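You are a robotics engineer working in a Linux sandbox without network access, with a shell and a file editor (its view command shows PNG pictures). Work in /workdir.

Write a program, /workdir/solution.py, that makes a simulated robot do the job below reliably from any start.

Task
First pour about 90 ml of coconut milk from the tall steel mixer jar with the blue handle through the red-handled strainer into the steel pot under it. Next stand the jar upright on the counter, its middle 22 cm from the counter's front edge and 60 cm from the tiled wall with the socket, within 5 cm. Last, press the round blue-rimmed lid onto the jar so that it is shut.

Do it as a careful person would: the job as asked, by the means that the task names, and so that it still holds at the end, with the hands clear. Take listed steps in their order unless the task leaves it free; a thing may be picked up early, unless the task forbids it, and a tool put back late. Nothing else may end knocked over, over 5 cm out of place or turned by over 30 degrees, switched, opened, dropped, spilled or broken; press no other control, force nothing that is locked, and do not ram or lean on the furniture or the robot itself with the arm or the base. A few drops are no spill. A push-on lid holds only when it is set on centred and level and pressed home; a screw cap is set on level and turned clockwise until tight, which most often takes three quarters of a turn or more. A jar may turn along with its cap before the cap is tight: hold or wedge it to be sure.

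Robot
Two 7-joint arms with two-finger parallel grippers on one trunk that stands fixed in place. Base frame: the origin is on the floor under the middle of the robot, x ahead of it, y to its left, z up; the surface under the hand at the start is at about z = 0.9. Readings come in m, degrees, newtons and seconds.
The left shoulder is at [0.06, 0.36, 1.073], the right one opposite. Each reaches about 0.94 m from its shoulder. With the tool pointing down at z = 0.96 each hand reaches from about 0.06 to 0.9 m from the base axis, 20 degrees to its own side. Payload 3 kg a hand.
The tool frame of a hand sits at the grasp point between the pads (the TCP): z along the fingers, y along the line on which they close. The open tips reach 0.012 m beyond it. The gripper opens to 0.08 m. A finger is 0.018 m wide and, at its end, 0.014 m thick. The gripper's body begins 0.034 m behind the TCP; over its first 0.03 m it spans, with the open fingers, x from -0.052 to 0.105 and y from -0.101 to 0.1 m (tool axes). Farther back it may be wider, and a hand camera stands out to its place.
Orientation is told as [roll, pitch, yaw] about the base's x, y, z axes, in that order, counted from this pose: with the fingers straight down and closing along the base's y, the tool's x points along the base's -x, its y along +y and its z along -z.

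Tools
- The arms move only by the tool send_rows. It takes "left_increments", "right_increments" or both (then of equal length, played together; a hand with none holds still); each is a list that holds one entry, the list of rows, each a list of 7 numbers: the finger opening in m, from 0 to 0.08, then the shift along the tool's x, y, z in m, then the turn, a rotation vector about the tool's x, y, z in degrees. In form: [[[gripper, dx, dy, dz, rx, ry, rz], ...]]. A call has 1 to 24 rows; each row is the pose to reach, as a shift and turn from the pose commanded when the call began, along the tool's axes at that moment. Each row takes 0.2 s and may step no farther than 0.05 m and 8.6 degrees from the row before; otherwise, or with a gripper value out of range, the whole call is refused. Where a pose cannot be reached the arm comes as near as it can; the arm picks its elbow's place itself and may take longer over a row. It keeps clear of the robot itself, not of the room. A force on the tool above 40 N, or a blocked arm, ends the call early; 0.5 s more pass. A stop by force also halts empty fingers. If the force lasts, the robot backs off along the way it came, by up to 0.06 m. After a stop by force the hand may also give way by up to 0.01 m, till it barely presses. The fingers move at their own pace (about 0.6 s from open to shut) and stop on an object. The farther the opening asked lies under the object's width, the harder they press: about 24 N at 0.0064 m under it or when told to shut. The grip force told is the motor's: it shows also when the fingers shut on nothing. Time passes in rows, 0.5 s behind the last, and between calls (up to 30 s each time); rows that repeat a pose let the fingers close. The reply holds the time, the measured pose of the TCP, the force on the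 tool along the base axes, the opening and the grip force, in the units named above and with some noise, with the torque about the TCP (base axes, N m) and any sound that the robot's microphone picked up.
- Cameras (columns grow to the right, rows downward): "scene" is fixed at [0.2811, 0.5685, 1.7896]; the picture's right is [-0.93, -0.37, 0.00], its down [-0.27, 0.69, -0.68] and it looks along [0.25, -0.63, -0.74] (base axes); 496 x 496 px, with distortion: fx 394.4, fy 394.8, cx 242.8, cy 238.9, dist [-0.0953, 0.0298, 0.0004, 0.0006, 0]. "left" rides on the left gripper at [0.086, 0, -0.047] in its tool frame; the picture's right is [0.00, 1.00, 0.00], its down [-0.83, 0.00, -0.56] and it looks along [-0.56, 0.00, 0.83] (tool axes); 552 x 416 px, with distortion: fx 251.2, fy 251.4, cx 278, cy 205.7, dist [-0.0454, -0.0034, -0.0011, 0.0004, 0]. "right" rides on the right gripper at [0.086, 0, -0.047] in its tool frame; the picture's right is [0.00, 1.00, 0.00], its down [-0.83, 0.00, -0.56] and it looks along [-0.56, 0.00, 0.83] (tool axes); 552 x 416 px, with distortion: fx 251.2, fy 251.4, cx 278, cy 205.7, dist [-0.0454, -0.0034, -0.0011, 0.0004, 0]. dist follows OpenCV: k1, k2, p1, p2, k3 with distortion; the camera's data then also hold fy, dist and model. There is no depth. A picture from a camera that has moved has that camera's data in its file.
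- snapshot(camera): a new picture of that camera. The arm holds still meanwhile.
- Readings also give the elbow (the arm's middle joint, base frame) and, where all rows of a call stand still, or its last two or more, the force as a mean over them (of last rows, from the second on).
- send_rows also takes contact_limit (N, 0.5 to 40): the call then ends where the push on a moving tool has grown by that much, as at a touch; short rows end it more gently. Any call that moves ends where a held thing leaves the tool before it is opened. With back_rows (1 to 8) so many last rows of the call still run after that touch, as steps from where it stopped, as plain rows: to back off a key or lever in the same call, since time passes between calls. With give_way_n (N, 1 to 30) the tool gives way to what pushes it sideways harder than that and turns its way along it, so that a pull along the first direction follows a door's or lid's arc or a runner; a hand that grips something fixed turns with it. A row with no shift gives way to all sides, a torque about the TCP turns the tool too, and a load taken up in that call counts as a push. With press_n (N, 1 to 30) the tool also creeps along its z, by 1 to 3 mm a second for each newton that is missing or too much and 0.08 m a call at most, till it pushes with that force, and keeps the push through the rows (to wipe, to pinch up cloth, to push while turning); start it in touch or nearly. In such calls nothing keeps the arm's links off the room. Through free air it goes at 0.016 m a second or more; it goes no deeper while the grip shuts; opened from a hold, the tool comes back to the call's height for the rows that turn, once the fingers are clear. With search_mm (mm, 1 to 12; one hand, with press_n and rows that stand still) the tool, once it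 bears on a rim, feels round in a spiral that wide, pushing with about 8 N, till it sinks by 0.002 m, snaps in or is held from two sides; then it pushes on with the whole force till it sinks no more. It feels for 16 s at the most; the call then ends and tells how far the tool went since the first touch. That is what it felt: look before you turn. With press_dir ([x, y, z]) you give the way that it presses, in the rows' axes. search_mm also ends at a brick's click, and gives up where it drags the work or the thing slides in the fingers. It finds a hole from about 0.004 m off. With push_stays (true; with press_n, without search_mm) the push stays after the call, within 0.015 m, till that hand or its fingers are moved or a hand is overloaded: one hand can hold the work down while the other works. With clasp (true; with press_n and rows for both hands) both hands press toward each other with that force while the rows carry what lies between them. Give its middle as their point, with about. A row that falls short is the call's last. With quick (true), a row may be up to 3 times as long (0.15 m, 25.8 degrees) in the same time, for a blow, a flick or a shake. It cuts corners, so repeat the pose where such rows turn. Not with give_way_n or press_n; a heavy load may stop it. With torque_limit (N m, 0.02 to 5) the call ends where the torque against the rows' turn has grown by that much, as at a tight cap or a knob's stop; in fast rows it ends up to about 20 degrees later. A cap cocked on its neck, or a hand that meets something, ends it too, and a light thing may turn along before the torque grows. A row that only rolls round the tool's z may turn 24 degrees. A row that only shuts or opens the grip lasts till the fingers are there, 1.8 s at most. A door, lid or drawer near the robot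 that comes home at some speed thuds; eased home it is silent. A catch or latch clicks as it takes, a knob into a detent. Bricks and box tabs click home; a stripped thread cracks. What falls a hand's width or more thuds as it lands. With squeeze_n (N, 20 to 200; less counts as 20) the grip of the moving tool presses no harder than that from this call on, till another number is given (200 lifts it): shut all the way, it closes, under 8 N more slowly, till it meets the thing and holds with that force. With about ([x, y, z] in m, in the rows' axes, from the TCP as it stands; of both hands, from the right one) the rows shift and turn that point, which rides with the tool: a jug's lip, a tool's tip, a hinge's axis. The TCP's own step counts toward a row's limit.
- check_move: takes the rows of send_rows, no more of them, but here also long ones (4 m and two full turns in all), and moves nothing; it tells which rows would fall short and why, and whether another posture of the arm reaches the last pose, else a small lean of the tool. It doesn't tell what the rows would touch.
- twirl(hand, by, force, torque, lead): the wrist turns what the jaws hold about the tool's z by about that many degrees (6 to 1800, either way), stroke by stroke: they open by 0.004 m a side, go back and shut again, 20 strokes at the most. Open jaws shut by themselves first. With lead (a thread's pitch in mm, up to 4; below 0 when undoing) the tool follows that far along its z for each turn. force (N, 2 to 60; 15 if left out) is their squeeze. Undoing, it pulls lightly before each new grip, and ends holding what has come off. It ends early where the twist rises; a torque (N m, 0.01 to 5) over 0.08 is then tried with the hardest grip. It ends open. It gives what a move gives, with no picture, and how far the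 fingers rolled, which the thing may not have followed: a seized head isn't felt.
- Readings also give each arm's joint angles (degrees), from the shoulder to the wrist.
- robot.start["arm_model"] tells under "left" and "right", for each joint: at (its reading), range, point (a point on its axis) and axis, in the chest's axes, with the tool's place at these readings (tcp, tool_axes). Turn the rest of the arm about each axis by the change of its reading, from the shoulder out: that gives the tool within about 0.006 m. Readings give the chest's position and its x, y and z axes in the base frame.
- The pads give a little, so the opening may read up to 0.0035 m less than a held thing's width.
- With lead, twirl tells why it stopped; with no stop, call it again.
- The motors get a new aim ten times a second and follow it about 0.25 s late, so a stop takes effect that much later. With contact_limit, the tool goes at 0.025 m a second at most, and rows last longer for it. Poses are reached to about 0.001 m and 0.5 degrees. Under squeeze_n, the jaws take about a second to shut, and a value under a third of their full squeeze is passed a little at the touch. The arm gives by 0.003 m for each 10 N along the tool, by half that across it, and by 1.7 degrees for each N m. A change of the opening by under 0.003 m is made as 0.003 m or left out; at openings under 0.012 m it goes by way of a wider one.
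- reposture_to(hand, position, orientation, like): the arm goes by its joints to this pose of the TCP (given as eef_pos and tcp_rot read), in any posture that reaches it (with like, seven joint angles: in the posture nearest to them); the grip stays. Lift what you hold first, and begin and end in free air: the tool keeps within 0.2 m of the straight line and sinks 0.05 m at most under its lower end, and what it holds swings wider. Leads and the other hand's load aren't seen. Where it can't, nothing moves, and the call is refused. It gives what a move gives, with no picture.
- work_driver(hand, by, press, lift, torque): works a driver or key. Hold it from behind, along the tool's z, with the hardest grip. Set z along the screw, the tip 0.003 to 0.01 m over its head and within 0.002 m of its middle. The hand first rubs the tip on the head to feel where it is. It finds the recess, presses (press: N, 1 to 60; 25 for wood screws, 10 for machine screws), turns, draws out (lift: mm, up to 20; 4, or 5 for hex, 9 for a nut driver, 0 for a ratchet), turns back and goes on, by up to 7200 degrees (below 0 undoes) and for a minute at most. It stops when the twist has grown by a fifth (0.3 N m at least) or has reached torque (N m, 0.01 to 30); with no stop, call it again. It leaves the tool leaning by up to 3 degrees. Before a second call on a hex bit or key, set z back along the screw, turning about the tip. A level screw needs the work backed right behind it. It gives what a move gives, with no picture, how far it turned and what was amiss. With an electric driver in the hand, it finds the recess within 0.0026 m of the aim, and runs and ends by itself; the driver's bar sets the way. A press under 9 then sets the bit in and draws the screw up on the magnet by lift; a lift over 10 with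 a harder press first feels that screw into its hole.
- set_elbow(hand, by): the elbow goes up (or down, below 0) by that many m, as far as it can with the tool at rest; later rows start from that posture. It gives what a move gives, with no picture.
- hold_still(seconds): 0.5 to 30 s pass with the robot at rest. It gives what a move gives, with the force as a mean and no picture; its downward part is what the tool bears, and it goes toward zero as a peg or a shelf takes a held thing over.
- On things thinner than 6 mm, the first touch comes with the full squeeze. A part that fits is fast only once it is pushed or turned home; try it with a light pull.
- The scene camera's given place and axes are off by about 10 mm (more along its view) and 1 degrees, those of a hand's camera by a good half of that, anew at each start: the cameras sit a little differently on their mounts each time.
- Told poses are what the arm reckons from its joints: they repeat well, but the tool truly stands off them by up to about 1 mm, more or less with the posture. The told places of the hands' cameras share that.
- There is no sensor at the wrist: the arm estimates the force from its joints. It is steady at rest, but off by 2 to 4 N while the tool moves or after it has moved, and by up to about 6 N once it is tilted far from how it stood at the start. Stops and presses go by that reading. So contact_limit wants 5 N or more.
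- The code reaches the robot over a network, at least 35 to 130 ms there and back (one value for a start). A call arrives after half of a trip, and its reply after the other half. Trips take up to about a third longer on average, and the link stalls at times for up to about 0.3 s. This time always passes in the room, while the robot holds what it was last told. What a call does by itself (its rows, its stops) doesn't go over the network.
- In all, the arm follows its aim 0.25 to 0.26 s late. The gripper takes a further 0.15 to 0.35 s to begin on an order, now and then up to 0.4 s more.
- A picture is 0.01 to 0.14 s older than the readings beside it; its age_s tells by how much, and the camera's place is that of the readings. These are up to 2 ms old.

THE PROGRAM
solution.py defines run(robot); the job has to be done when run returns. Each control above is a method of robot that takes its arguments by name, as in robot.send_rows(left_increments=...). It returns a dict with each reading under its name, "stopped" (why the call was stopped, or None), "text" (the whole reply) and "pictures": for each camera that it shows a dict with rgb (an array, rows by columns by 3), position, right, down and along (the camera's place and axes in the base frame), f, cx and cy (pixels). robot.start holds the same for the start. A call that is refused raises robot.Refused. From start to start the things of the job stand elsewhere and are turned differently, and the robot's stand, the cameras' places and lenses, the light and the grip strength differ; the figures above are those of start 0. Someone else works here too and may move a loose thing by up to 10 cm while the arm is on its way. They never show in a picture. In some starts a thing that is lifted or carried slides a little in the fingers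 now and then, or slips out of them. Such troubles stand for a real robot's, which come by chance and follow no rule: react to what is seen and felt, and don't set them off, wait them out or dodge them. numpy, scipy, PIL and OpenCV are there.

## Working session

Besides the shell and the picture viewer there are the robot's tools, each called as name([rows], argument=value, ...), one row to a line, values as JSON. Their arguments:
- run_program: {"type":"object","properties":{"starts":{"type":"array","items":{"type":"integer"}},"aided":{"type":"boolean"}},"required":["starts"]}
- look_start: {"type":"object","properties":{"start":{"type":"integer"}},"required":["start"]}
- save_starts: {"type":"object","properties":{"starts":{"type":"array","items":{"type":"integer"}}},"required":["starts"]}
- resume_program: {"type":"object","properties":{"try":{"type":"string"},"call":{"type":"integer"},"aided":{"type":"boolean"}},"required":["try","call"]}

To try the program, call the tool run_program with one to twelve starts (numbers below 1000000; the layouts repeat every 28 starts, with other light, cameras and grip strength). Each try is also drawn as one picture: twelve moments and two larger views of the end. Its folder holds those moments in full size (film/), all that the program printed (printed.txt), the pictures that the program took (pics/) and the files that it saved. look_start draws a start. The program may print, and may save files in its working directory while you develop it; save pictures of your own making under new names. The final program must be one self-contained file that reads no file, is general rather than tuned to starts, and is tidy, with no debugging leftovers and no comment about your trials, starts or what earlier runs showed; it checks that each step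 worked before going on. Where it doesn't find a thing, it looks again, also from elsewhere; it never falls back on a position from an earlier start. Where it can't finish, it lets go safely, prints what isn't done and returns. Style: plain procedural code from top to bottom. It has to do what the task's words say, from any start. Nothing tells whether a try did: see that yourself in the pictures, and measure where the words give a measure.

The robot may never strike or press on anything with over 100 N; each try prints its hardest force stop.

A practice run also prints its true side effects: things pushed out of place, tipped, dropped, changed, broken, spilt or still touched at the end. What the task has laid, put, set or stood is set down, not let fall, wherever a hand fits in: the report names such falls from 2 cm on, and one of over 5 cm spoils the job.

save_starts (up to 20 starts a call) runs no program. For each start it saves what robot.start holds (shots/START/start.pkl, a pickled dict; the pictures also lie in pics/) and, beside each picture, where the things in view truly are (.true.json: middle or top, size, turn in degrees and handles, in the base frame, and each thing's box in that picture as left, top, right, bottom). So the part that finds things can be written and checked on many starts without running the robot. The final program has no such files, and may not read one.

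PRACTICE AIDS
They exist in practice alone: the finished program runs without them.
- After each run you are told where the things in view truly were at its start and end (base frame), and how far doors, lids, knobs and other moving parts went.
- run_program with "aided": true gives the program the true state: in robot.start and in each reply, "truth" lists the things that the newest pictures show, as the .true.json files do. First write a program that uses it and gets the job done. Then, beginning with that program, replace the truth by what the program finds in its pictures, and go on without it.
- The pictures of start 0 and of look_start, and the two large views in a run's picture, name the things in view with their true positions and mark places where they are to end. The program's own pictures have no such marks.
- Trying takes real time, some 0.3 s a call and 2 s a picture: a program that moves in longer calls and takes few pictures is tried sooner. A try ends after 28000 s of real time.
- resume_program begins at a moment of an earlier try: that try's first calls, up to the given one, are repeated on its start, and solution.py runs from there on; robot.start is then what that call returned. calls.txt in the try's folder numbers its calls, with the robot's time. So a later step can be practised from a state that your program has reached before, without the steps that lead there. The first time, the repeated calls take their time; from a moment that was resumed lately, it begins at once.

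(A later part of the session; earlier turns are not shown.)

View /tmp/a.png

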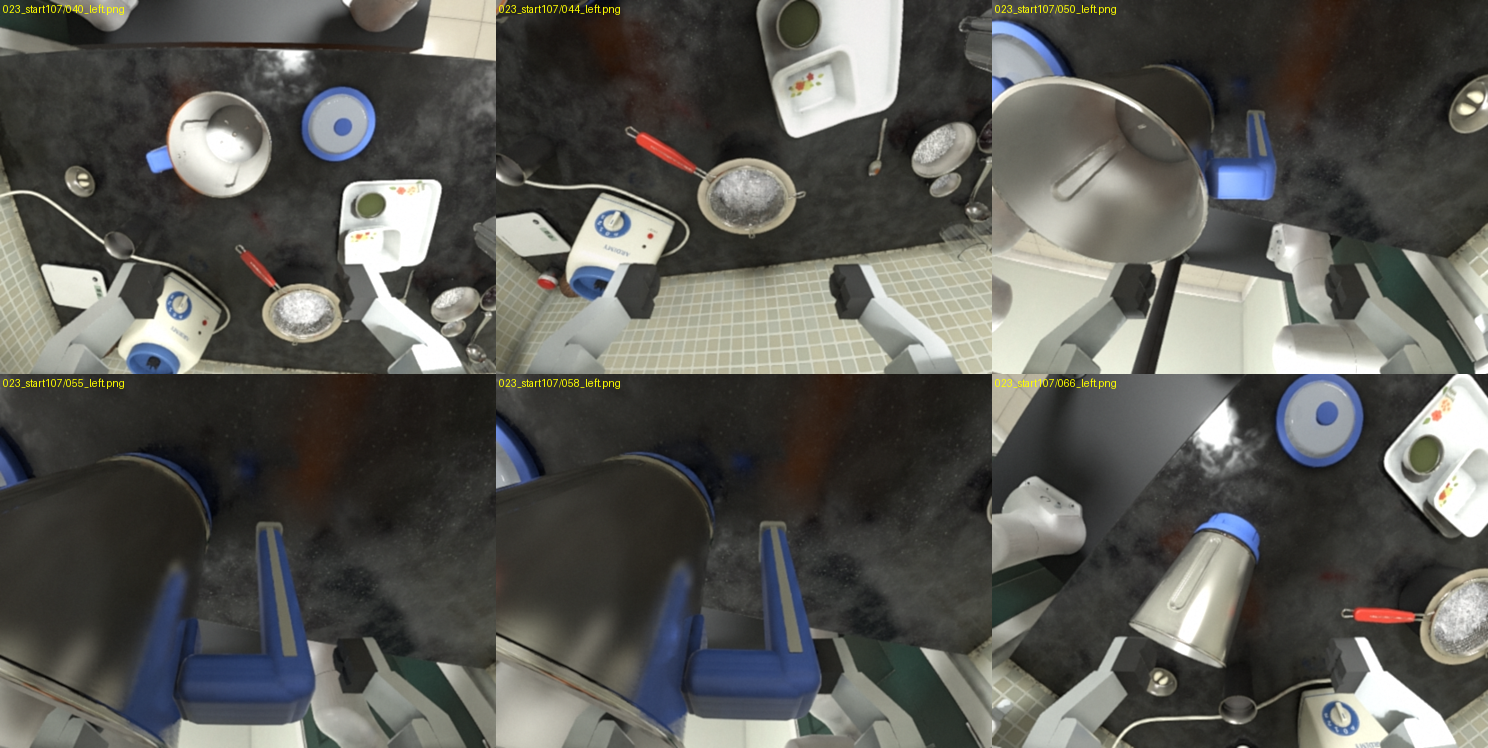

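```bash
cd /workdir; wc -l dev/core.py dev/job.py dev/job2.py dev/debug.py; cat dev/core.py
```

```text
  293 dev/core.py
  203 dev/job.py
  282 dev/job2.py
   35 dev/debug.py
  813 total
"""Strain coconut milk from the mixer jar into the pot, stand the jar on the counter and shut it.

The right hand only measures the wall and then keeps out of the way. The left hand does the work.
Lengths are in m, angles in degrees, volumes in ml. A tool attitude is (yaw, pitch, roll).
"""
import itertools

import cv2
import numpy as np
from scipy import ndimage
from scipy.optimize import least_squares
from scipy.spatial.transform import Rotation

# The job.
POUR_ML = 90.0
FROM_EDGE, FROM_WALL = 0.22, 0.60
HANDLE_TURNED, HANDLE_AT_GOAL = -110.0, 40.0

# The robot.
UP = np.array([0.0, 0.0, 1.0])
TCP = np.zeros(3)
HAND_CAMERA = np.array([0.086, 0.0, -0.047])
LEFT_SHOULDER = np.array([0.06, 0.36, 1.073])
FINGERS_DOWN = np.diag([-1.0, 1.0, -1.0])
OPEN, ON_JAR, SHUT = 0.08, 0.047, 0.0

# The things. Heights count from the counter.
COUNTER = 0.9
RIM_RADIUS, RIM_BEAD, RIM_HEIGHT = 0.0729, 0.0015, 0.2135
JAR_FLOOR, JAR_HEIGHT, FLOOR_RADIUS, JAR_TAPER = 0.0453, 0.215, 0.0577, 0.082
MILK_HEAD = 0.6
HANDLE_HEIGHT = 0.198
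GRIP_RADIUS, GRIP_HEIGHT = 0.096, 0.183
SAFE_SLIDE, MOST_SLIDE = 0.008, 0.021
STRIPE_RADIUS, STRIPE_TOP, HANDLE_HALF_WIDTH = 0.1113, 0.186, 0.017
LIP, FOOT = (-0.073, JAR_HEIGHT), (0.0, 0.0)
POT_RADIUS, POT_HEIGHT = 0.1, 0.1
LID_RADIUS, LID_INNER_RADIUS, LID_RING_HEIGHT = 0.078, 0.061, 0.012
KNOB_HEIGHT, LID_SEAT = 0.044, 0.207
LID_ATTITUDE = np.array([-45.0, 0.0, 0.0])
CLEAR_HEIGHT = 0.3

state = {}


class Trouble(Exception):
    """A step did not work."""


class Slipped(Trouble):
    """What the hand carried is no longer in it."""


# ---------------------------------------------------------------- moving

def heading(degrees):
    angle = np.radians(degrees)
    return np.stack([np.cos(angle), np.sin(angle), np.zeros_like(angle)], -1)


def at_height(place, height):
    return np.array([place[0], place[1], COUNTER + height])


def bearing_of(direction):
    return np.degrees(np.arctan2(direction[1], direction[0]))


def gap(a, b):
    return np.hypot(a[0] - b[0], a[1] - b[1])


def tool_axes(attitude):
    return Rotation.from_euler('ZYX', attitude, degrees=True).as_matrix() @ FINGERS_DOWN


def tool_pose(hand):
    """The TCP and the attitude, with the yaw in the range that the wrist can turn through."""
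    roll, pitch, yaw = state['reading'][hand + '_tcp_rot']
    if hand == 'left' and yaw > 90:
        yaw -= 360
    return np.array(state['reading'][hand + '_eef_pos']), np.array([yaw, pitch, roll])


def send(robot, hand, rows, **options):
    state['reading'] = robot.send_rows(**{hand + '_increments': [rows]}, **options)
    return state['reading']


def rest(robot, seconds=0.5):
    state['reading'] = robot.hold_still(seconds=seconds)
    return state['reading']


def set_fingers(robot, opening):
    state['opening']['left'] = opening
    return send(robot, 'left', [[opening, 0, 0, 0, 0, 0, 0]] * 5)['left_opening']


def glide(robot, hand, target, attitude, point=TCP, step=0.04, turn=7.0, **options):
    """Bring a point that rides with the tool straight to target. Tells why the way was cut short, if it was."""
    position, first = tool_pose(hand)
    start = position + tool_axes(first) @ point
    swing = np.linalg.norm(attitude - first)
    way = np.linalg.norm(target - start) + np.radians(swing) * np.linalg.norm(point)
    count = int(np.ceil(max(way / step, swing / turn, 1)))
    for shares in np.array_split(np.arange(1, count + 1) / count, int(np.ceil(count / 24))):
        position, now = tool_pose(hand)
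        back = tool_axes(now).T
        rows = []
        for share in shares:
            axes = tool_axes(first + share * (attitude - first))
            shift = back @ (start + share * (target - start) - axes @ point - position)
            rotation = Rotation.from_matrix(back @ axes).as_rotvec(degrees=True)
            rows.append([state['opening'][hand], *shift.tolist(), *rotation.tolist()])
        reply = send(robot, hand, rows, **options)
        if reply['stopped']:
            return reply['stopped']
    position, now = tool_pose(hand)
    if np.linalg.norm(position + tool_axes(now) @ point - target) > 0.015 or np.abs(now - attitude).max() > 5:
        return 'the pose is out of reach'
    return None


def move(robot, hand, target, attitude, **options):
    problem = glide(robot, hand, np.array(target, float), np.array(attitude, float), **options)
    if problem:
        raise Trouble(problem)


def clear_hand(robot):
    """Open the left fingers and take the hand straight up, above the jar."""
    set_fingers(robot, OPEN)
    position, attitude = tool_pose('left')
    glide(robot, 'left', at_height(position, max(position[2] - COUNTER, CLEAR_HEIGHT)), attitude, step=0.02)


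# ---------------------------------------------------------------- pictures

def make_shot(picture, mount=(0.0,) * 6, hide_fingers=False):
    """A picture as layers of brightness, blueness and redness, with the camera's pose."""
    rgb = cv2.GaussianBlur(np.asarray(picture['rgb'], np.float32), (0, 0), 0.7) + 8
    rgb /= np.median(rgb / rgb.mean(2, keepdims=True), axis=(0, 1))
    if hide_fingers:
        rows, columns = np.indices(rgb.shape[:2])
        rgb[(rows > picture['cy'] + 65) & (np.abs(columns - picture['cx']) > 70)] = np.nan
    red, green, blue = np.moveaxis(rgb, 2, 0)
    total = red + green + blue
    return {'lens': picture, 'mount': mount, 'place': np.array(picture['position'], float),
            'axes': np.array([picture['right'], picture['down'], picture['along']], float).T,
            'light': np.log(total), 'blue': (2 * blue - red - green) / total, 'red': 2 * (red - green) / total}


def snap(robot, hand, hide_fingers=True):
    picture = robot.snapshot(camera=hand)['pictures'][hand]
    return make_shot(picture, state['mount'][hand], hide_fingers and state['opening'][hand] == OPEN)


def look(robot, hand, eye, attitude):
    """A picture from that place of the camera, or from as near to it as the arm gets."""
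    glide(robot, hand, np.array(eye, float), np.array(attitude, float), HAND_CAMERA)
    if state['reading']['stopped']:
        raise Trouble(state['reading']['stopped'])
    rest(robot)
    return snap(robot, hand)


def camera_pose(shot):
    """The camera's place and axes, corrected by how it sits on its mount (shift and rotation vector)."""
    shift, turn = shot['mount'][:3], Rotation.from_rotvec(shot['mount'][3:])
    return shot['place'] + shot['axes'] @ shift, shot['axes'] @ turn.as_matrix()


def sample(shot, layer, points):
    """The layer's values where the points of the room show in the picture; NaN where they don't."""
    place, axes = camera_pose(shot)
    x, y, depth = np.moveaxis((points - place) @ axes, -1, 0)
    x, y = x / np.maximum(depth, 1e-3), y / np.maximum(depth, 1e-3)
    lens = shot['lens']
    k1, k2, p1, p2, k3 = lens['dist']
    r2 = x * x + y * y
    bend = 1 + r2 * (k1 + r2 * (k2 + r2 * k3))
    column = lens['cx'] + lens['f'] * (x * bend + 2 * p1 * x * y + p2 * (r2 + 2 * x * x))
    row = lens['cy'] + lens['fy'] * (y * bend + 2 * p2 * x * y + p1 * (r2 + 2 * y * y))
    return ndimage.map_coordinates(shot[layer], [row, np.where(r2 < 2.6, column, -9)], order=1, cval=np.nan)


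def ring_candidates(shot, layer, height, edges, least):
    """Centres of level rings at that height, best first. An edge is (radius, 1 if the layer falls outwards, else -1)."""
    step = 0.002
    grid = np.stack(np.meshgrid(np.arange(0.1, 1.2, step), np.arange(-0.6, 0.8, step), [COUNTER + height],
                                indexing='ij'), -1)[:, :, 0]
    slope = np.nan_to_num(np.gradient(ndimage.gaussian_filter(sample(shot, layer, grid), 1.0)))
    slope /= np.hypot(*slope) + 0.03
    offset = np.mgrid[-56:57, -56:57] * step
    distance = np.hypot(*offset) + 1e-9
    weight = 0
    for radius, sign in edges:
        band = np.exp(-0.5 * ((distance - radius) / 0.0025) ** 2)
        weight = weight - sign * band / band.sum() / len(edges)
    score = sum(cv2.filter2D(along, -1, weight * part / distance, borderType=cv2.BORDER_CONSTANT)
                for along, part in zip(slope, offset))
    peaks = np.nonzero((score == ndimage.maximum_filter(score, 21)) & (score > least))
    return grid[peaks][np.argsort(-score[peaks])]


def edge_rays(shot, layer, centre, radius, width, sign=1):
    """Camera rays to the steepest edge found within width of a level ring."""
    outwards = heading(np.arange(0.0, 360.0, 2.0))
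    radii, step = np.linspace(radius - width, radius + width, 61, retstep=True)
    values = sample(shot, layer, centre + radii[:, None] * outwards[:, None])
    fall = -sign * ndimage.gaussian_filter1d(np.exp(values), 0.0005 / step, axis=1, order=1, mode='nearest')
    fall[np.isnan(fall).any(1)] = 0
    best = np.clip(fall.argmax(1), 1, len(radii) - 2)
    before, peak, after = (fall[np.arange(len(fall)), best + k] for k in (-1, 0, 1))
    found = radii[best] + step * 0.5 * (before - after) / np.minimum(before - 2 * peak + after, -1e-9)
    clear = (peak > before) & (peak > after) & (peak > 0.25 * np.median(peak))
    place, axes = camera_pose(shot)
    return ((centre + found[:, None] * outwards - place) @ axes)[clear]


def ring_misses(shot, rays, centre, radius, bead=0.0):
    """By how much each ray misses the outline of a level ring that is rolled to a bead."""
    place, axes = camera_pose(shot)
    rays = rays @ axes.T
    slant = rays[:, :2] / rays[:, 2:]
    offset = place[:2] + slant * (centre[2] - place[2]) - centre[:2]
    distance = np.hypot(*offset.T)
    return distance - radius - bead * np.hypot(1, (slant * offset).sum(1) / distance)


def robust_fit(misses, guess, noise):
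    return least_squares(misses, guess, loss='cauchy', f_scale=noise, x_scale=0.001)


def fit_rim(shot, rim):
    """The centre of the jar's rim from one picture, and how many points of its outline fit."""
    for width in (0.012, 0.006, 0.003):
        rays = edge_rays(shot, 'light', rim, RIM_RADIUS + RIM_BEAD, width)
        if len(rays) < 30:
            return rim, 0
        fit = robust_fit(lambda guess: ring_misses(shot, rays, guess, RIM_RADIUS, RIM_BEAD), rim, width / 8)
        rim = fit.x
    return rim, np.sum(np.abs(fit.fun) < 0.001)


def handle_bearing(shots, layer, centre, inner, outer):
    """The direction in which a coloured level handle stands out from centre, and how clearly it shows."""
    angles = np.arange(0.0, 360.0, 0.5)
    points = centre + np.linspace(inner, outer, 8)[:, None, None] * heading(angles)
    colour = np.nan_to_num(np.fmin.reduce([sample(shot, layer, points) for shot in shots])).mean(0)
    broad = ndimage.uniform_filter1d(colour, 10, mode='wrap')
    best = ndimage.uniform_filter1d(colour, 36, mode='wrap').argmax()
    near = np.arange(best - 40, best + 41)
    weight = np.clip(2 * colour[near % len(angles)] / (broad.max() + 1e-9) - 0.5, 1e-9, 1)
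    return np.average(near, weights=weight) * 0.5, broad.max()


# ---------------------------------------------------------------- finding things

def spot_jar(shot):
    return [centre for centre in ring_candidates(shot, 'light', RIM_HEIGHT, [(RIM_RADIUS + RIM_BEAD, 1)], 0.4)
            if handle_bearing([shot], 'blue', at_height(centre, HANDLE_HEIGHT), 0.09, 0.115)[1] > 0.3]


def spot_pot(shot):
    return [centre for centre in ring_candidates(shot, 'light', POT_HEIGHT, [(POT_RADIUS, 1)], 0.4)
            if handle_bearing([shot], 'red', centre + 0.01 * UP, 0.14, 0.18)[1] > 0.5]


def spot_lid(shot):
    """The lid may lie on the counter or on the jar."""
    return [centre for base in (0.0, LID_SEAT) for centre in
            ring_candidates(shot, 'blue', base + LID_RING_HEIGHT, [(LID_RADIUS, 1), (LID_INNER_RADIUS, -1)], 0.26)]


def straight_edge(shot, origin, outwards, reach, half_length):
    """A straight border of the dark counter, sought outwards from origin: a point on it, its normal, its contrast."""
    along = np.linspace(-half_length, half_length, 80)

    def light(point, angle, offsets):
        return sample(shot, 'light', point + along[:, None] * heading(angle + 90) + offsets[:, None, None] * heading(angle))

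    offsets, angles = np.arange(0.0, reach, 0.002), outwards + np.arange(-8.0, 8.1, 1.0)
    strips = np.array([light(origin, angle, offsets) for angle in angles])
    contrast = np.clip(np.nan_to_num(strips[:, 6:] - strips[:, :-6]), -0.9, 0.9).mean(2)
    which, where = np.unravel_index(contrast.argmax(), contrast.shape)
    point, angle = origin + offsets[where + 3] * heading(angles[which]), angles[which]
    offsets = np.arange(-0.016, 0.016, 0.0005)
    rise = np.nan_to_num(ndimage.gaussian_filter1d(light(point, angle, offsets), 3, axis=0, order=1, mode='nearest'))
    found, weight = offsets[rise.argmax(0)], rise.max(0) > 0.5 * np.median(rise.max(0))
    shift, slope = robust_fit(lambda line: weight * (line[0] + line[1] * along - found), np.zeros(2), 0.001).x
    return point + shift * heading(angle), heading(angle - np.degrees(slope)), contrast.max()
```

```bash
cd /workdir; cat dev/job.py
```

```text
def find(robot, spot, name, hint=None):
    """Look for a thing from one lookout after the other, and confirm it with a second look from above it."""
    lookouts = [((0.33, 0.10, 1.42), (0, 15, -5)), ((0.45, 0.20, 1.42), (-15, 0, 0)),
                ((0.35, -0.05, 1.42), (0, 20, 0)), ((0.40, 0.35, 1.42), (0, 20, 0)), ((0.45, 0.05, 1.44), (-90, 20, 0))]
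    candidates = [] if hint is None else [hint]
    asides = itertools.cycle((0.0, 0.1, 0.05))
    while candidates or lookouts:
        if not candidates:
            candidates = spot(look(robot, 'left', *lookouts.pop(0)))[:3]
            continue
        guess = candidates.pop(0)
        back = np.clip(gap(guess, LEFT_SHOULDER) - 0.47, 0.03, 0.4)
        yaw = np.clip(bearing_of(guess - LEFT_SHOULDER), -45, 30)
        eye = at_height(guess - back * heading(yaw) + next(asides) * heading(yaw + 90), 0.45)
        for centre in spot(look(robot, 'left', eye, (yaw, 22 - 80 * back, 0))):
            if gap(centre, guess) < (0.12 if guess is hint else 0.025):
                return centre
    raise Trouble('the %s is nowhere to be seen' % name)


def park_by_wall(robot):
    """Measure the wall with the right camera and leave that arm there, under the wall cupboard."""
    move(robot, 'right', (0.42, tool_pose('right')[0][1], 1.19), (0, 0, 0))
    for y in (-0.27, -0.36, -0.42):
        shot = look(robot, 'right', (0.33, y, 1.24), (0, 12, -22))
        foot, normal, contrast = straight_edge(shot, np.array([0.45, -0.45, COUNTER]), -90, 0.5, 0.15)
        if contrast > 0.45:
            break
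    else:
        raise Trouble('the tiled wall is nowhere to be seen')
    shot = look(robot, 'right', (0.30, foot[1] + 0.22, 1.22), (0, 12, -8))
    closer = straight_edge(shot, foot - 0.06 * normal - (0.07, 0, 0), -90, 0.12, 0.1)
    move(robot, 'right', (0.32, foot[1] + 0.2, 1.13), (0, 0, 0))
    return closer[:2] if closer[2] > 0.45 else (foot, normal)


def find_goal(robot, wall):
    """The place on the counter at the asked distances from the front edge and the wall."""
    for y in (0.45, 0.55, 0.3):
        shot = look(robot, 'left', (0.36, y, 1.38), (0, 18, 5))
        edge, normal, contrast = straight_edge(shot, np.array([0.45, y + 0.13, COUNTER]), 180, 0.4, 0.14)
        if contrast > 0.45:
            normals = np.array([normal[:2], wall[1][:2]])
            return at_height(np.linalg.solve(normals, [normal @ edge - FROM_EDGE, wall[1] @ wall[0] - FROM_WALL]), 0)
    raise Trouble("the counter's front edge is nowhere to be seen")


# ---------------------------------------------------------------- the jar

def inner_radius(height):
    return FLOOR_RADIUS + JAR_TAPER * (height - JAR_FLOOR)


def milk_level(shots, rims):
    """The height of the milk, from how its outline shifts against the rim between the pictures."""
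    heights = np.arange(JAR_FLOOR - 0.002, 0.14, 0.001)
    outwards = heading(np.arange(0.0, 360.0, 4.0))
    contrast = 0
    for shot, rim in zip(shots, rims):
        centres = rim + (heights - RIM_HEIGHT)[:, None, None] * UP
        inside, outside = (sample(shot, 'light', centres + (inner_radius(heights)[:, None, None] + by) * outwards)
                           for by in (-0.0012, 0.0012))
        contrast = contrast + np.clip(np.nan_to_num(outside - inside), -0.1, 0.1).mean(1)
    height = heights[contrast.argmax()]
    guess = np.array([height, inner_radius(height), 0.0, 0.0])

    def centre(shot, rim, values):
        return rim + (values[0] - RIM_HEIGHT) * UP + shot['axes'][:, :2] @ values[2:]

    for width in (0.004, 0.0025, 0.002):
        edges = [edge_rays(shot, 'light', centre(shot, rim, guess), guess[1], width, -1) for shot, rim in zip(shots, rims)]
        guess = robust_fit(lambda values: np.concatenate(
            [ring_misses(shot, rays, centre(shot, rim, values), values[1]) for shot, rim, rays in zip(shots, rims, edges)]),
            guess, 0.0003).x
    return guess[0]


def measure_jar(shots, rim):
    """Fit the rim's place and the camera's mount to pictures from several sides. None if they don't agree."""
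    def misses(values, edges):
        return [ring_misses(dict(shot, mount=values[2:]), rays, at_height(values, RIM_HEIGHT), RIM_RADIUS, RIM_BEAD)
                for shot, rays in zip(shots, edges)]

    values = np.r_[rim[:2], state['mount']['left']]
    for width in (0.024, 0.016, 0.008, 0.004, 0.003):
        edges = [edge_rays(shot, 'light', rim, RIM_RADIUS + RIM_BEAD, width) for shot in shots]
        values = robust_fit(lambda guess: np.concatenate([*misses(guess, edges), 0.05 * guess[2:]]), values, width / 6).x
        rim, shots = at_height(values, RIM_HEIGHT), [dict(shot, mount=values[2:]) for shot in shots]
    bearing, clearness = handle_bearing(shots, 'blue', at_height(rim, HANDLE_HEIGHT), 0.09, 0.115)
    fitting = min(np.sum(np.abs(miss) < 0.001) for miss in misses(values, edges))
    if fitting < 45 or clearness < 0.25 or np.abs(values[2:5]).max() > 0.02:
        return None
    state['mount']['left'] = values[2:]
    return {'rim': rim, 'bearing': bearing, 'level': milk_level(shots, [fit_rim(shot, rim)[0] for shot in shots])}


def locate_jar(robot, hint=None):
    """Find the jar and look into it from four sides, with the wrist on the side of the shoulder."""
    for _ in range(4):
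        hint = find(robot, spot_jar, 'jar', hint)
        home = bearing_of(LEFT_SHOULDER - hint) % 360 - 360
        move(robot, 'left', at_height(hint, 0.4) + 0.1 * heading(home), (home + 70, 24, 0), point=HAND_CAMERA)
        shots = []
        for yaw, side in ((home + 70, -1), (home + 70, 1), (home - 10, 1), (home - 10, -1)):
            eye = at_height(hint, 0.335) + 0.055 * side * heading(yaw + 90) - 0.01 * heading(yaw)
            shots.append(look(robot, 'left', eye, (yaw, 24, 0)))
        jar = measure_jar(shots, hint)
        if jar:
            return jar
    raise Trouble('the jar could not be measured')


def read_stripe(robot, side):
    """The lean of the grey stripe on the held handle, and the place of its upper end, in the tool's y-z plane."""
    shot = dict(snap(robot, 'left', hide_fingers=False), **state['camera on tool'])
    across, down = np.arange(-0.02, 0.06, 0.00025), np.arange(-0.025, 0.14, 0.0005)
    grid = np.stack(np.meshgrid([HANDLE_HALF_WIDTH], side * across, down, indexing='ij'), -1)[0]
    blue = np.nan_to_num(sample(shot, 'blue', grid))
    stripe = np.minimum(np.roll(blue, 22, 0), np.roll(blue, -22, 0)) - blue
    labels, count = ndimage.label(stripe > 0.2)
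    if count == 0:
        return None
    weight = stripe * (labels == np.bincount(labels[labels > 0]).argmax())
    rows = np.flatnonzero(weight.any(0))
    if len(rows) < 100:
        return None
    middle = rows[6:-30]
    line = np.polyfit(down[middle], across @ weight[:, middle] / weight[:, middle].sum(0), 1)
    return np.degrees(np.arctan(line[0])), np.array([np.polyval(line, down[rows[0]]), down[rows[0]]])


def jar_point(hold, radial, height):
    """A point of the held jar in the tool's frame; radial counts towards the handle."""
    cos, sin = np.cos(np.radians(hold['lean'])), np.sin(np.radians(hold['lean']))
    y, z = hold['stripe'] + np.array([[cos, sin], [-sin, cos]]) @ (radial - STRIPE_RADIUS, STRIPE_TOP - height)
    return np.array([0.0, hold['side'] * y, z])


def check_hold(robot, hold):
    """Bring hold up to date with how the jar sits in the fingers now."""
    if state['reading']['left_opening'] < 0.052 or 'left the tool' in str(state['reading']['stopped']):
        raise Slipped('the jar has left the fingers')
    seen = read_stripe(robot, hold['side'])
    if seen:
        hold['lean'], hold['stripe'] = seen[0] - hold['upright'], seen[1]


def slide(hold):
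    """How far the jar has slid out of the fingers."""
    return hold['stripe'][1] + STRIPE_TOP - GRIP_HEIGHT


def carry(robot, hold, point, target, bearing, tilt, step=0.025, turn=4.0, **options):
    """Bring a point of the held jar to target, the handle's side towards bearing and the jar tilted away from it."""
    attitude = np.array([bearing - 90 * hold['side'], 0, hold['side'] * (tilt - hold['lean'])])
    problem = glide(robot, 'left', target, attitude, jar_point(hold, *point), step, turn, **options)
    check_hold(robot, hold)
    return problem


def take_jar(robot, jar):
    """Grip the jar from above, one finger inside the rim and one behind the handle, and lift it a little.

    Where the wrist can't turn far enough for the handle, the fingers swap sides. None if the jar wasn't got."""
    bearing = (jar['bearing'] + 155) % 360 - 155
    side = 1 if bearing < 150 else -1
    bearing -= 360 * (side < 0)
    attitude = np.array([bearing - 90 * side, 0, 0])
    grip = at_height(jar['rim'], GRIP_HEIGHT) + GRIP_RADIUS * heading(bearing)
    clear_hand(robot)
    glide(robot, 'left', grip + 0.1 * UP, attitude)
    rest(robot)
    rim, fitting = fit_rim(snap(robot, 'left'), jar['rim'])
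    if fitting < 45 or gap(rim, jar['rim']) > 0.005:
        return None
    move(robot, 'left', grip + 0.05 * UP, attitude, step=0.02)
    if glide(robot, 'left', grip, attitude, step=0.01, contact_limit=10):
        return None
    rest(robot)
    seen = read_stripe(robot, side)
    if not seen or gap(seen[1], (STRIPE_RADIUS - GRIP_RADIUS, GRIP_HEIGHT - STRIPE_TOP)) > 0.008:
        return None
    lean = -side * tool_pose('left')[1][2]
    hold = {'side': side, 'bearing': bearing, 'upright': seen[0] - lean, 'lean': lean, 'stripe': seen[1]}
    if not 0.052 < set_fingers(robot, ON_JAR) < 0.063:
        return None
    carry(robot, hold, FOOT, at_height(jar['rim'], 0.03), bearing, 0, step=0.005)
    return hold


def lower_jar(robot, hold, place, bearing):
    carry(robot, hold, FOOT, at_height(place, 0.02), bearing, 0, step=0.015)
    carry(robot, hold, FOOT, at_height(place, -0.008), bearing, 0, step=0.003, contact_limit=9)


def put_jar(robot, hold, place, bearing):
    """Bring the held jar over place and set it down upright."""
    problem = carry(robot, hold, FOOT, at_height(place, 0.12), bearing, 0)
    if problem:
        raise Trouble(problem)
    lower_jar(robot, hold, place, bearing)
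```

```bash
cd /workdir; cat dev/job2.py; cat dev/debug.py
```

```text
def shift_jar(robot, jar, goal, on_the_way=None):
    """Take the jar and stand it at the goal, after doing on_the_way(hold). Returns the jar as it is seen then.

    A jar that slides as it is lifted is set down again, and one that had to be taken with the fingers swapped
    is only turned on the spot, both ready for the next grip."""
    place = jar['rim']
    try:
        hold = take_jar(robot, jar)
        if hold:
            if slide(hold) < SAFE_SLIDE:
                carry(robot, hold, FOOT, at_height(place, 0.12), hold['bearing'], 0)
            if slide(hold) >= SAFE_SLIDE:
                lower_jar(robot, hold, place, hold['bearing'])
            elif hold['side'] < 0:
                put_jar(robot, hold, place, HANDLE_TURNED)
            else:
                if on_the_way:
                    on_the_way(hold)
                place = goal
                put_jar(robot, hold, goal, HANDLE_AT_GOAL)
    except Slipped:
        pass
    clear_hand(robot)
    return locate_jar(robot, at_height(place, RIM_HEIGHT))


def stand_jar(robot, jar, goal):
    for _ in range(8):
        if gap(jar['rim'], goal) < 0.015:
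            return jar
        jar = shift_jar(robot, jar, goal)
    raise Trouble('the jar would not stand at its place')


# ---------------------------------------------------------------- pouring

def volume_at_level(level):
    low, high = FLOOR_RADIUS, inner_radius(level)
    return 1e6 * np.pi * (level - JAR_FLOOR) * (low * low + low * high + high * high) / 3


def tilt_that_keeps(volume):
    """The tilt at which the milk's surface is level with the lip when that much is left in the jar."""
    tilts = np.arange(86.0, 40.0, -0.1)
    angles = np.radians(tilts)[:, None]
    heights, step = np.linspace(JAR_FLOOR, JAR_HEIGHT, 400, retstep=True)
    radii = inner_radius(heights)
    depths = np.clip(radii - radii[-1] + (JAR_HEIGHT - heights) / np.tan(angles), 0, 2 * radii)
    arcs = np.arccos(1 - depths / radii)
    kept = 1e6 * step * (radii ** 2 * (arcs - np.sin(arcs) * np.cos(arcs))).sum(1)
    return np.interp(volume, kept, tilts) + MILK_HEAD


def jar_tilt(hold):
    return np.degrees(np.arccos(-tool_axes(tool_pose('left')[1] + (0, 0, hold['lean']))[2, 2]))


def tilt_to(robot, hold, goal):
    """Creep up to that tilt about the lip and stay till the milk has run out, whatever the jar does in the fingers."""
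    settled = 0
    for _ in range(30):
        rest(robot, 4.0 if settled else 0.5)
        check_hold(robot, hold)
        missing = goal - jar_tilt(hold)
        if missing > 0.25:
            by = min(missing * 0.7, 3.0)
            count = int(np.ceil(by / 0.3))
            rows = [[ON_JAR, 0, 0, 0, -by * (k + 1) / count, 0, 0] for k in range(count)]
            if send(robot, 'left', rows, about=jar_point(hold, *LIP).tolist())['stopped']:
                return False
            settled = 0
        elif settled == 3:
            return True
        else:
            settled += 1
    return False


def strainer_moved(robot, pot):
    """Whether the scene camera now shows the strainer's red handle where it has not shown it before."""
    state['scenes'].append(make_shot(robot.snapshot(camera='scene')['pictures']['scene']))
    grid = pot + np.mgrid[-0.3:0.3:0.004, -0.3:0.3:0.004, 0:1].T[0]
    *before, now = (sample(shot, 'red', grid) > 0.4 for shot in state['scenes'])
    return np.sum(now & ~ndimage.binary_dilation(np.any(before, 0), iterations=3)) > 70


def pour(robot, hold, pot, full):
    """Carry the jar to the pot, pour, and bring it back out. False if the pour wasn't completed."""
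    onset = tilt_that_keeps(full)
    steep = min(onset - 7, 70)
    sag = JAR_HEIGHT * np.cos(np.radians(steep + 4))

    def stations(centre):
        bearing = bearing_of(centre - LEFT_SHOULDER)
        return [(at_height(centre - back * heading(bearing), height), bearing, tilt) for back, height, tilt in (
            (0.36, 0.325, 30), (0.2, 0.17 + sag, steep - 2), (0.018, 0.14 + sag, steep), (0.018, 0.11 + sag, onset - 4))]

    if carry(robot, hold, LIP, *stations(pot)[0]) or slide(hold) > SAFE_SLIDE:
        return False
    strainer_moved(robot, pot)
    rest(robot)
    rings = [ring for ring in ring_candidates(snap(robot, 'left'), 'light', POT_HEIGHT, [(POT_RADIUS, 1)], 0.35)
             if gap(ring, pot) < 0.13]
    if not rings:
        return False
    passed, poured = [], False
    for station in stations(rings[0]):
        if carry(robot, hold, LIP, *station) or slide(hold) > MOST_SLIDE:
            break
        passed.append(station)
    else:
        poured = not strainer_moved(robot, pot) and tilt_to(robot, hold, tilt_that_keeps(full - POUR_ML))
        carry(robot, hold, LIP, *passed.pop(), turn=2)
        rest(robot, 2.0)
    for station in reversed(passed):
        carry(robot, hold, LIP, *station)
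    return poured


def strain_milk(robot, jar, goal):
    """Pour the asked amount and set the jar down.

    The level before gives the tilt. The level after is a rough check, as the outline of shallow milk is blurred;
    in doubt the same tilt is held once more, which can't pour too much."""
    full = volume_at_level(jar['level'])
    pours = []
    for _ in range(10):
        pot = find(robot, spot_pot, 'pot with the strainer')
        jar = shift_jar(robot, jar, goal, lambda hold: pours.append(pour(robot, hold, pot, full)))
        gone = full - volume_at_level(jar['level'])
        if sum(pours) > (0 if gone > 0.3 * POUR_ML else 1):
            return jar
    raise Trouble('the jar could not be tilted over the strainer')


# ---------------------------------------------------------------- the lid

def fit_lid(shot, centre):
    """The centre and the lean (a rotation) of the lid's ring, from close by. None if it isn't there."""
    def levelled(values):
        back = Rotation.from_rotvec([*values[3:], 0]).inv().as_matrix()
        return dict(shot, place=back @ (shot['place'] - values[:3]), axes=back @ shot['axes'])

    values = np.r_[centre, 0, 0]
    for width in (0.02, 0.012, 0.006, 0.003):
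        rays = edge_rays(levelled(values), 'blue', np.zeros(3), LID_RADIUS, width)
        if len(rays) < 30:
            return None
        fit = robust_fit(lambda guess: ring_misses(levelled(guess), rays, np.zeros(3), LID_RADIUS), values, width / 8)
        values = fit.x
    if np.sum(np.abs(fit.fun) < 0.001) < 60:
        return None
    return values[:3], Rotation.from_rotvec([*values[3:], 0])


def take_lid(robot, lid):
    """Grip the lid by its knob and lift it a little. False if it wasn't got."""
    for above in (max(CLEAR_HEIGHT + COUNTER - lid[2], 0.1), 0.075):
        move(robot, 'left', lid + above * UP, LID_ATTITUDE, step=0.03)
        rest(robot)
        seen = fit_lid(snap(robot, 'left'), lid)
        if seen is None or gap(seen[0], lid) > 0.02:
            return False
        lid = np.r_[seen[0][:2], lid[2]]
    knob = seen[0] + (KNOB_HEIGHT - LID_RING_HEIGHT) * UP
    if glide(robot, 'left', knob, LID_ATTITUDE, step=0.005, contact_limit=8):
        return False
    if not 0.028 < set_fingers(robot, SHUT) < 0.04:
        return False
    glide(robot, 'left', knob + 0.03 * UP, LID_ATTITUDE, step=0.006)
    return True


def held_lid(robot):
    """The centre of the lid's ring in the tool's frame, and the attitude that brings the lid level.

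    The fingers centre the knob better than a picture can, so the lid counts as centred unless it has clearly slid."""
    if rest(robot)['left_opening'] < 0.015:
        raise Slipped('the lid has left the fingers')
    position, attitude = tool_pose('left')
    axes = tool_axes(attitude)
    expected = position + axes @ (0, 0, KNOB_HEIGHT - LID_RING_HEIGHT)
    seen, lean = fit_lid(snap(robot, 'left'), expected) or (expected, Rotation.identity())
    centre = axes.T @ (seen - position)
    level = (lean.inv() * Rotation.from_euler('ZYX', attitude, degrees=True)).as_euler('ZYX', degrees=True)
    if np.hypot(*centre[:2]) < 0.003 and np.hypot(*level[1:]) < 2.8:
        return centre * UP, LID_ATTITUDE
    return centre, level


def bring_lid(robot, place, base, **options):
    """Bring the held lid level to place, its underside at that height. Tells at what height that ended up."""
    centre, attitude = held_lid(robot)
    glide(robot, 'left', at_height(place, base + LID_RING_HEIGHT), attitude, centre, **options)
    position, attitude = tool_pose('left')
    return (position + tool_axes(attitude) @ centre)[2] - LID_RING_HEIGHT - COUNTER


def snapped():
    return 'snap' in str(state['reading'].get('heard'))


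def seat_lid(robot, rim):
    """Set the held lid into the jar's mouth and push it home. Till it is heard to snap, try again slightly aside."""
    bring_lid(robot, rim, LID_SEAT + 0.05, step=0.03)
    for place in (rim, *(rim + 0.002 * heading(np.array([90.0, 0.0, 270.0, 180.0])))):
        bring_lid(robot, place, LID_SEAT + 0.018, step=0.01)
        base = bring_lid(robot, place, LID_SEAT - 0.008, step=0.002, contact_limit=6)
        if state['reading']['stopped'] and abs(base - LID_SEAT) < 0.006:
            down = (tool_axes(tool_pose('left')[1]).T @ -UP).tolist()
            for force in (12, 22, 30):
                if not snapped():
                    send(robot, 'left', [[SHUT, 0, 0, 0, 0, 0, 0]] * 10, press_n=force, press_dir=down)
        if snapped():
            return True
    return False


def put_lid_on(robot, lid, rim, free):
    """Take the lid and press it onto the jar. A lid that doesn't snap is laid down at the free place."""
    try:
        if take_lid(robot, lid):
            bring_lid(robot, lid, LID_SEAT + 0.05, step=0.03)
            if seat_lid(robot, rim):
                return True
            bring_lid(robot, rim, LID_SEAT + 0.05, step=0.01)
            bring_lid(robot, free, LID_SEAT + 0.05, step=0.03)
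            bring_lid(robot, free, -0.005, step=0.005, contact_limit=8)
    except Slipped:
        pass
    return False


def shut_jar(robot, jar, goal):
    lid = free = find(robot, spot_lid, 'lid')
    for _ in range(6):
        shut = put_lid_on(robot, lid, jar['rim'], free)
        clear_hand(robot)
        lid = find(robot, spot_lid, 'lid', jar['rim'] if shut else lid)
        on_jar = lid[2] > COUNTER + LID_SEAT
        if shut and on_jar and gap(lid, goal) < 0.03:
            return
        if shut:
            raise Trouble('the shut jar is not seen at its place')
        if not on_jar:
            free, jar = lid, stand_jar(robot, locate_jar(robot, jar['rim']), goal)
    raise Trouble('the lid would not snap on')


# ---------------------------------------------------------------- the job

def let_go(robot):
    """Lower whatever is held till it stands on something, then open the fingers and take the hand away."""
    position, attitude = tool_pose('left')
    if state['reading']['left_opening'] > state['opening']['left'] + 0.005:
        glide(robot, 'left', position, attitude * (1, 0, 0), turn=3)
        glide(robot, 'left', at_height(position, 0.03), attitude * (1, 0, 0), step=0.005, contact_limit=9)
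    clear_hand(robot)


def run(robot):
    state.update(reading=robot.start, opening={'left': OPEN, 'right': OPEN},
                 mount={'left': np.zeros(6), 'right': np.zeros(6)}, scenes=[make_shot(robot.start['pictures']['scene'])])
    position, attitude = tool_pose('left')
    shot, back = make_shot(robot.start['pictures']['left']), tool_axes(attitude).T
    state['camera on tool'] = {'place': back @ (shot['place'] - position), 'axes': back @ shot['axes']}
    to_do = ['pouring the milk', 'standing the jar at its place', 'shutting the jar']
    try:
        wall = park_by_wall(robot)
        jar = locate_jar(robot)
        goal = find_goal(robot, wall) - 0.01 * heading(HANDLE_AT_GOAL)
        jar = strain_milk(robot, jar, goal)
        to_do.pop(0)
        jar = stand_jar(robot, jar, goal)
        to_do.pop(0)
        shut_jar(robot, jar, goal)
        glide(robot, 'left', np.array([0.45, 0.3, 1.35]), np.zeros(3))
    except (Trouble, robot.Refused) as trouble:
        print('Not done: %s (%s).' % (', '.join(to_do), trouble))
        let_go(robot)


# ================================================================ development overlay
import pickle as _pickle
_LOG = open('log.txt', 'w')
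def _note(*a):
    print(*a, file=_LOG, flush=True)
def _r(x, n=4):
    if isinstance(x, dict): return {k: _r(v, n) for k, v in x.items()}
    if isinstance(x, (list, tuple)): return [_r(v, n) for v in x]
    if isinstance(x, Rotation): return _r(x.as_rotvec(degrees=True), 1)
    if isinstance(x, (np.ndarray, float, np.floating)): return np.round(x, n).tolist()
    return x
def _wrap(name, show=None):
    inner = globals()[name]
    def outer(*a, **k):
        try:
            out = inner(*a, **k)
        except Exception as e:
            _note('%.0f' % state['reading'].get('t', 0), name, 'RAISED', repr(e)); raise
        if show is not False:
            extra = show(out, *a, **k) if show else _r(out)
            if extra is not ...: _note('%.0f' % state['reading'].get('t', 0), name, extra)
        return out
    globals()[name] = outer
_wrap('send', lambda out, robot, hand, rows, **k: (out['stopped'], out.get('heard'), out[hand + '_eef_pos'], out['left_opening'], list(k)) if out['stopped'] or out.get('heard') or 'press_n' in k else ...)
_wrap('rest', lambda out, *a: out.get('heard') or ...)
_wrap('glide', lambda out, robot, hand, target, attitude, *a, **k: (out, _r(target), _r(attitude, 1), _r(tool_pose(hand), 3), state['reading'][hand + '_joint angles']) if out == 'the pose is out of reach' else ...)
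_wrap('find', lambda out, robot, spot, name, hint=None: (name, _r(out)))
_wrap('measure_jar', lambda out, *a: (_r(out, 5), _r(1000 * state['mount']['left'], 1)))
_wrap('read_stripe', lambda out, *a: out and (round(float(out[0]), 2), _r(1000 * out[1], 1), state['reading']['left_opening'], _r(tool_pose('left')[1], 1)))
_wrap('tilt_to', lambda out, robot, hold, goal: (out, 'goal %.2f got %.2f' % (goal, jar_tilt(hold)), _r(hold, 3), state['reading']['left_joint angles'], 'elbow', state['reading']['left_elbow']))
_wrap('fit_rim', lambda out, shot, centre: (_r(1000 * (out[0] - centre), 1), int(out[1])) if shot['place'][2] > 1.1 and shot['axes'][2, 2] > -0.9 else ...)
for _name in ('park_by_wall', 'find_goal', 'take_jar', 'pour', 'lower_jar', 'strainer_moved', 'fit_lid', 'take_lid', 'held_lid', 'bring_lid', 'seat_lid'):
    _wrap(_name)
```

```bash
cd /workdir; ls runs | tail -30; head -40 runs/023_start107/log.txt | cut -c1-260; echo ------; head -40 runs/023_start112/log.txt | cut -c1-260
```

```text
019_start7
020_start10
020_start13
020_start16
020_start19
020_start2
020_start21
020_start4
020_start9
021_start2
022_start11
022_start13
022_start15
022_start17
022_start2
022_start21
022_start25
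022_start5
023_start102
023_start107
023_start108
023_start11
023_start111
023_start112
023_start113
023_start115
023_start118
023_start119
023_start120
023_start124
8 park_by_wall [[0.3802, -0.6389, 0.9], [0.0002, -1.0, 0.0]]
14 find ('jar', [0.384, 0.03, 1.1135])
29 measure_jar ({'rim': [0.38415, 0.03125, 1.1135], 'bearing': 286.34414, 'level': 0.05914}, [-0.2, -3.4, -5.8, -7.7, 5.5, -4.6])
38 find_goal [0.4308, -0.0389, 0.9]
45 find ('pot with the strainer', [0.812, 0.212, 1.0])
54 fit_rim ([-1.3, 1.0, -3.3], 87)
58 read_stripe (-0.12, [14.4, -2.5], 0.08, [-163.7, 0.1, 0.0])
62 read_stripe (1.1, [18.1, -1.0], 0.057, [-163.6, 0.0, 0.5])
62 take_jar {'side': 1, 'bearing': -73.6559, 'upright': -0.1212, 'lean': 1.2178, 'stripe': [0.0181, -0.001]}
64 send ('stopped in row 4 (left hand): the held thing left the tool; the commanded pose is now the measured one', None, [0.4104, -0.0589, 1.1752], 0.047, [])
90 find RAISED Trouble('the jar is nowhere to be seen')
------
9 park_by_wall [[0.3805, -0.6912, 0.9], [-0.0025, -1.0, 0.0]]
15 find ('jar', [0.402, 0.002, 1.1135])
31 measure_jar ({'rim': [0.40824, 0.0015, 1.1135], 'bearing': 276.31313, 'level': 0.05912}, [3.8, 1.1, 5.5, -3.0, -1.9, -5.1])
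41 find_goal [0.4321, -0.0913, 0.9]
48 find ('pot with the strainer', [0.814, 0.16, 1.0])
58 fit_rim ([-0.8, 1.8, -3.5], 77)
63 read_stripe (-0.07, [16.3, -3.5], 0.0799, [-173.8, 0.1, 0.0])
67 read_stripe (4.29, [18.5, -1.5], 0.0573, [-173.3, -0.1, 0.3])
67 take_jar {'side': 1, 'bearing': -83.6869, 'upright': -0.0745, 'lean': 4.3609, 'stripe': [0.0185, -0.0015]}
69 read_stripe (4.98, [18.3, -1.5], 0.0573, [-173.9, 0.0, -4.4])
73 read_stripe (5.24, [18.4, 5.0], 0.0568, [-105.1, 0.8, 24.3])
73 pour False
80 read_stripe (5.25, [18.6, 4.5], 0.0568, [-49.7, 0.0, -5.5])
82 read_stripe (5.18, [18.7, 4.5], 0.0568, [-49.8, 0.0, -5.5])
85 send ("stopped in row 10 (left hand): the force on the tool changed by as much as was asked; the commanded pose now lies on the row's line, as far along as the tool got", None, [0.4969, -0.0376, 1.0922], 0.0568, ['contact_limit'])
85 read_stripe (5.13, [18.8, 5.0], 0.0568, [-50.3, -0.2, -5.4])
85 lower_jar None
92 find ('jar', [0.422, -0.098, 1.1135])
108 measure_jar ({'rim': [0.42443, -0.09777, 1.1135], 'bearing': 39.33709, 'level': 0.05955}, [3.8, 1.2, 5.6, -0.5, -0.9, -5.1])
122 find ('pot with the strainer', [0.814, 0.16, 1.0])
128 fit_rim ([-3.0, -1.7, -2.5], 59)
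133 read_stripe (0.14, [14.6, -1.5], 0.0799, [-50.6, -0.1, 0.0])
137 read_stripe (3.65, [18.9, 1.0], 0.0571, [-50.8, 0.0, 0.4])
137 take_jar {'side': 1, 'bearing': 39.3371, 'upright': 0.1444, 'lean': 3.5098, 'stripe': [0.0189, 0.001]}
138 send ('stopped in row 4 (left hand): the held thing left the tool; the commanded pose is now the measured one', None, [0.4969, -0.0383, 1.1777], 0.0469, [])
144 find ('jar', [0.44, -0.082, 1.1135])
160 measure_jar ({'rim': [0.44172, -0.08141, 1.1135], 'bearing': 39.06321, 'level': 0.05919}, [3.7, 1.4, 5.6, 0.3, -1.0, -5.0])
174 find ('pot with the strainer', [0.812, 0.16, 1.0])
181 fit_rim ([-3.1, -2.1, -2.4], 57)
186 read_stripe (0.01, [15.0, -2.5], 0.0799, [-50.6, 0.0, 0.1])
190 read_stripe (4.37, [18.9, 12.0], 0.0561, [-51.0, 0.2, 0.6])
190 take_jar {'side': 1, 'bearing': 39.0632, 'upright': 0.1114, 'lean': 4.2564, 'stripe': [0.0189, 0.012]}
192 read_stripe (4.93, [18.9, 12.0], 0.0563, [-51.2, -0.3, -4.4])
195 send ("stopped in row 10 (left hand): the force on the tool changed by as much as was asked; the commanded pose now lies on the row's line, as far along as the tool got", None, [0.5149, -0.0221, 1.0988], 0.0563, ['contact_limit'])
195 read_stripe (4.93, [19.0, 12.0], 0.0563, [-50.7, 0.1, -5.2])
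195 lower_jar None
202 find ('jar', [0.44, -0.08, 1.1135])
218 measure_jar ({'rim': [0.44114, -0.08117, 1.1135], 'bearing': 39.57966, 'level': 0.05929}, [3.9, 1.1, 5.5, -1.2, -1.4, -7.2])
232 find ('pot with the strainer', [0.814, 0.162, 1.0])
238 fit_rim ([-2.9, -1.9, -2.5], 56)
```

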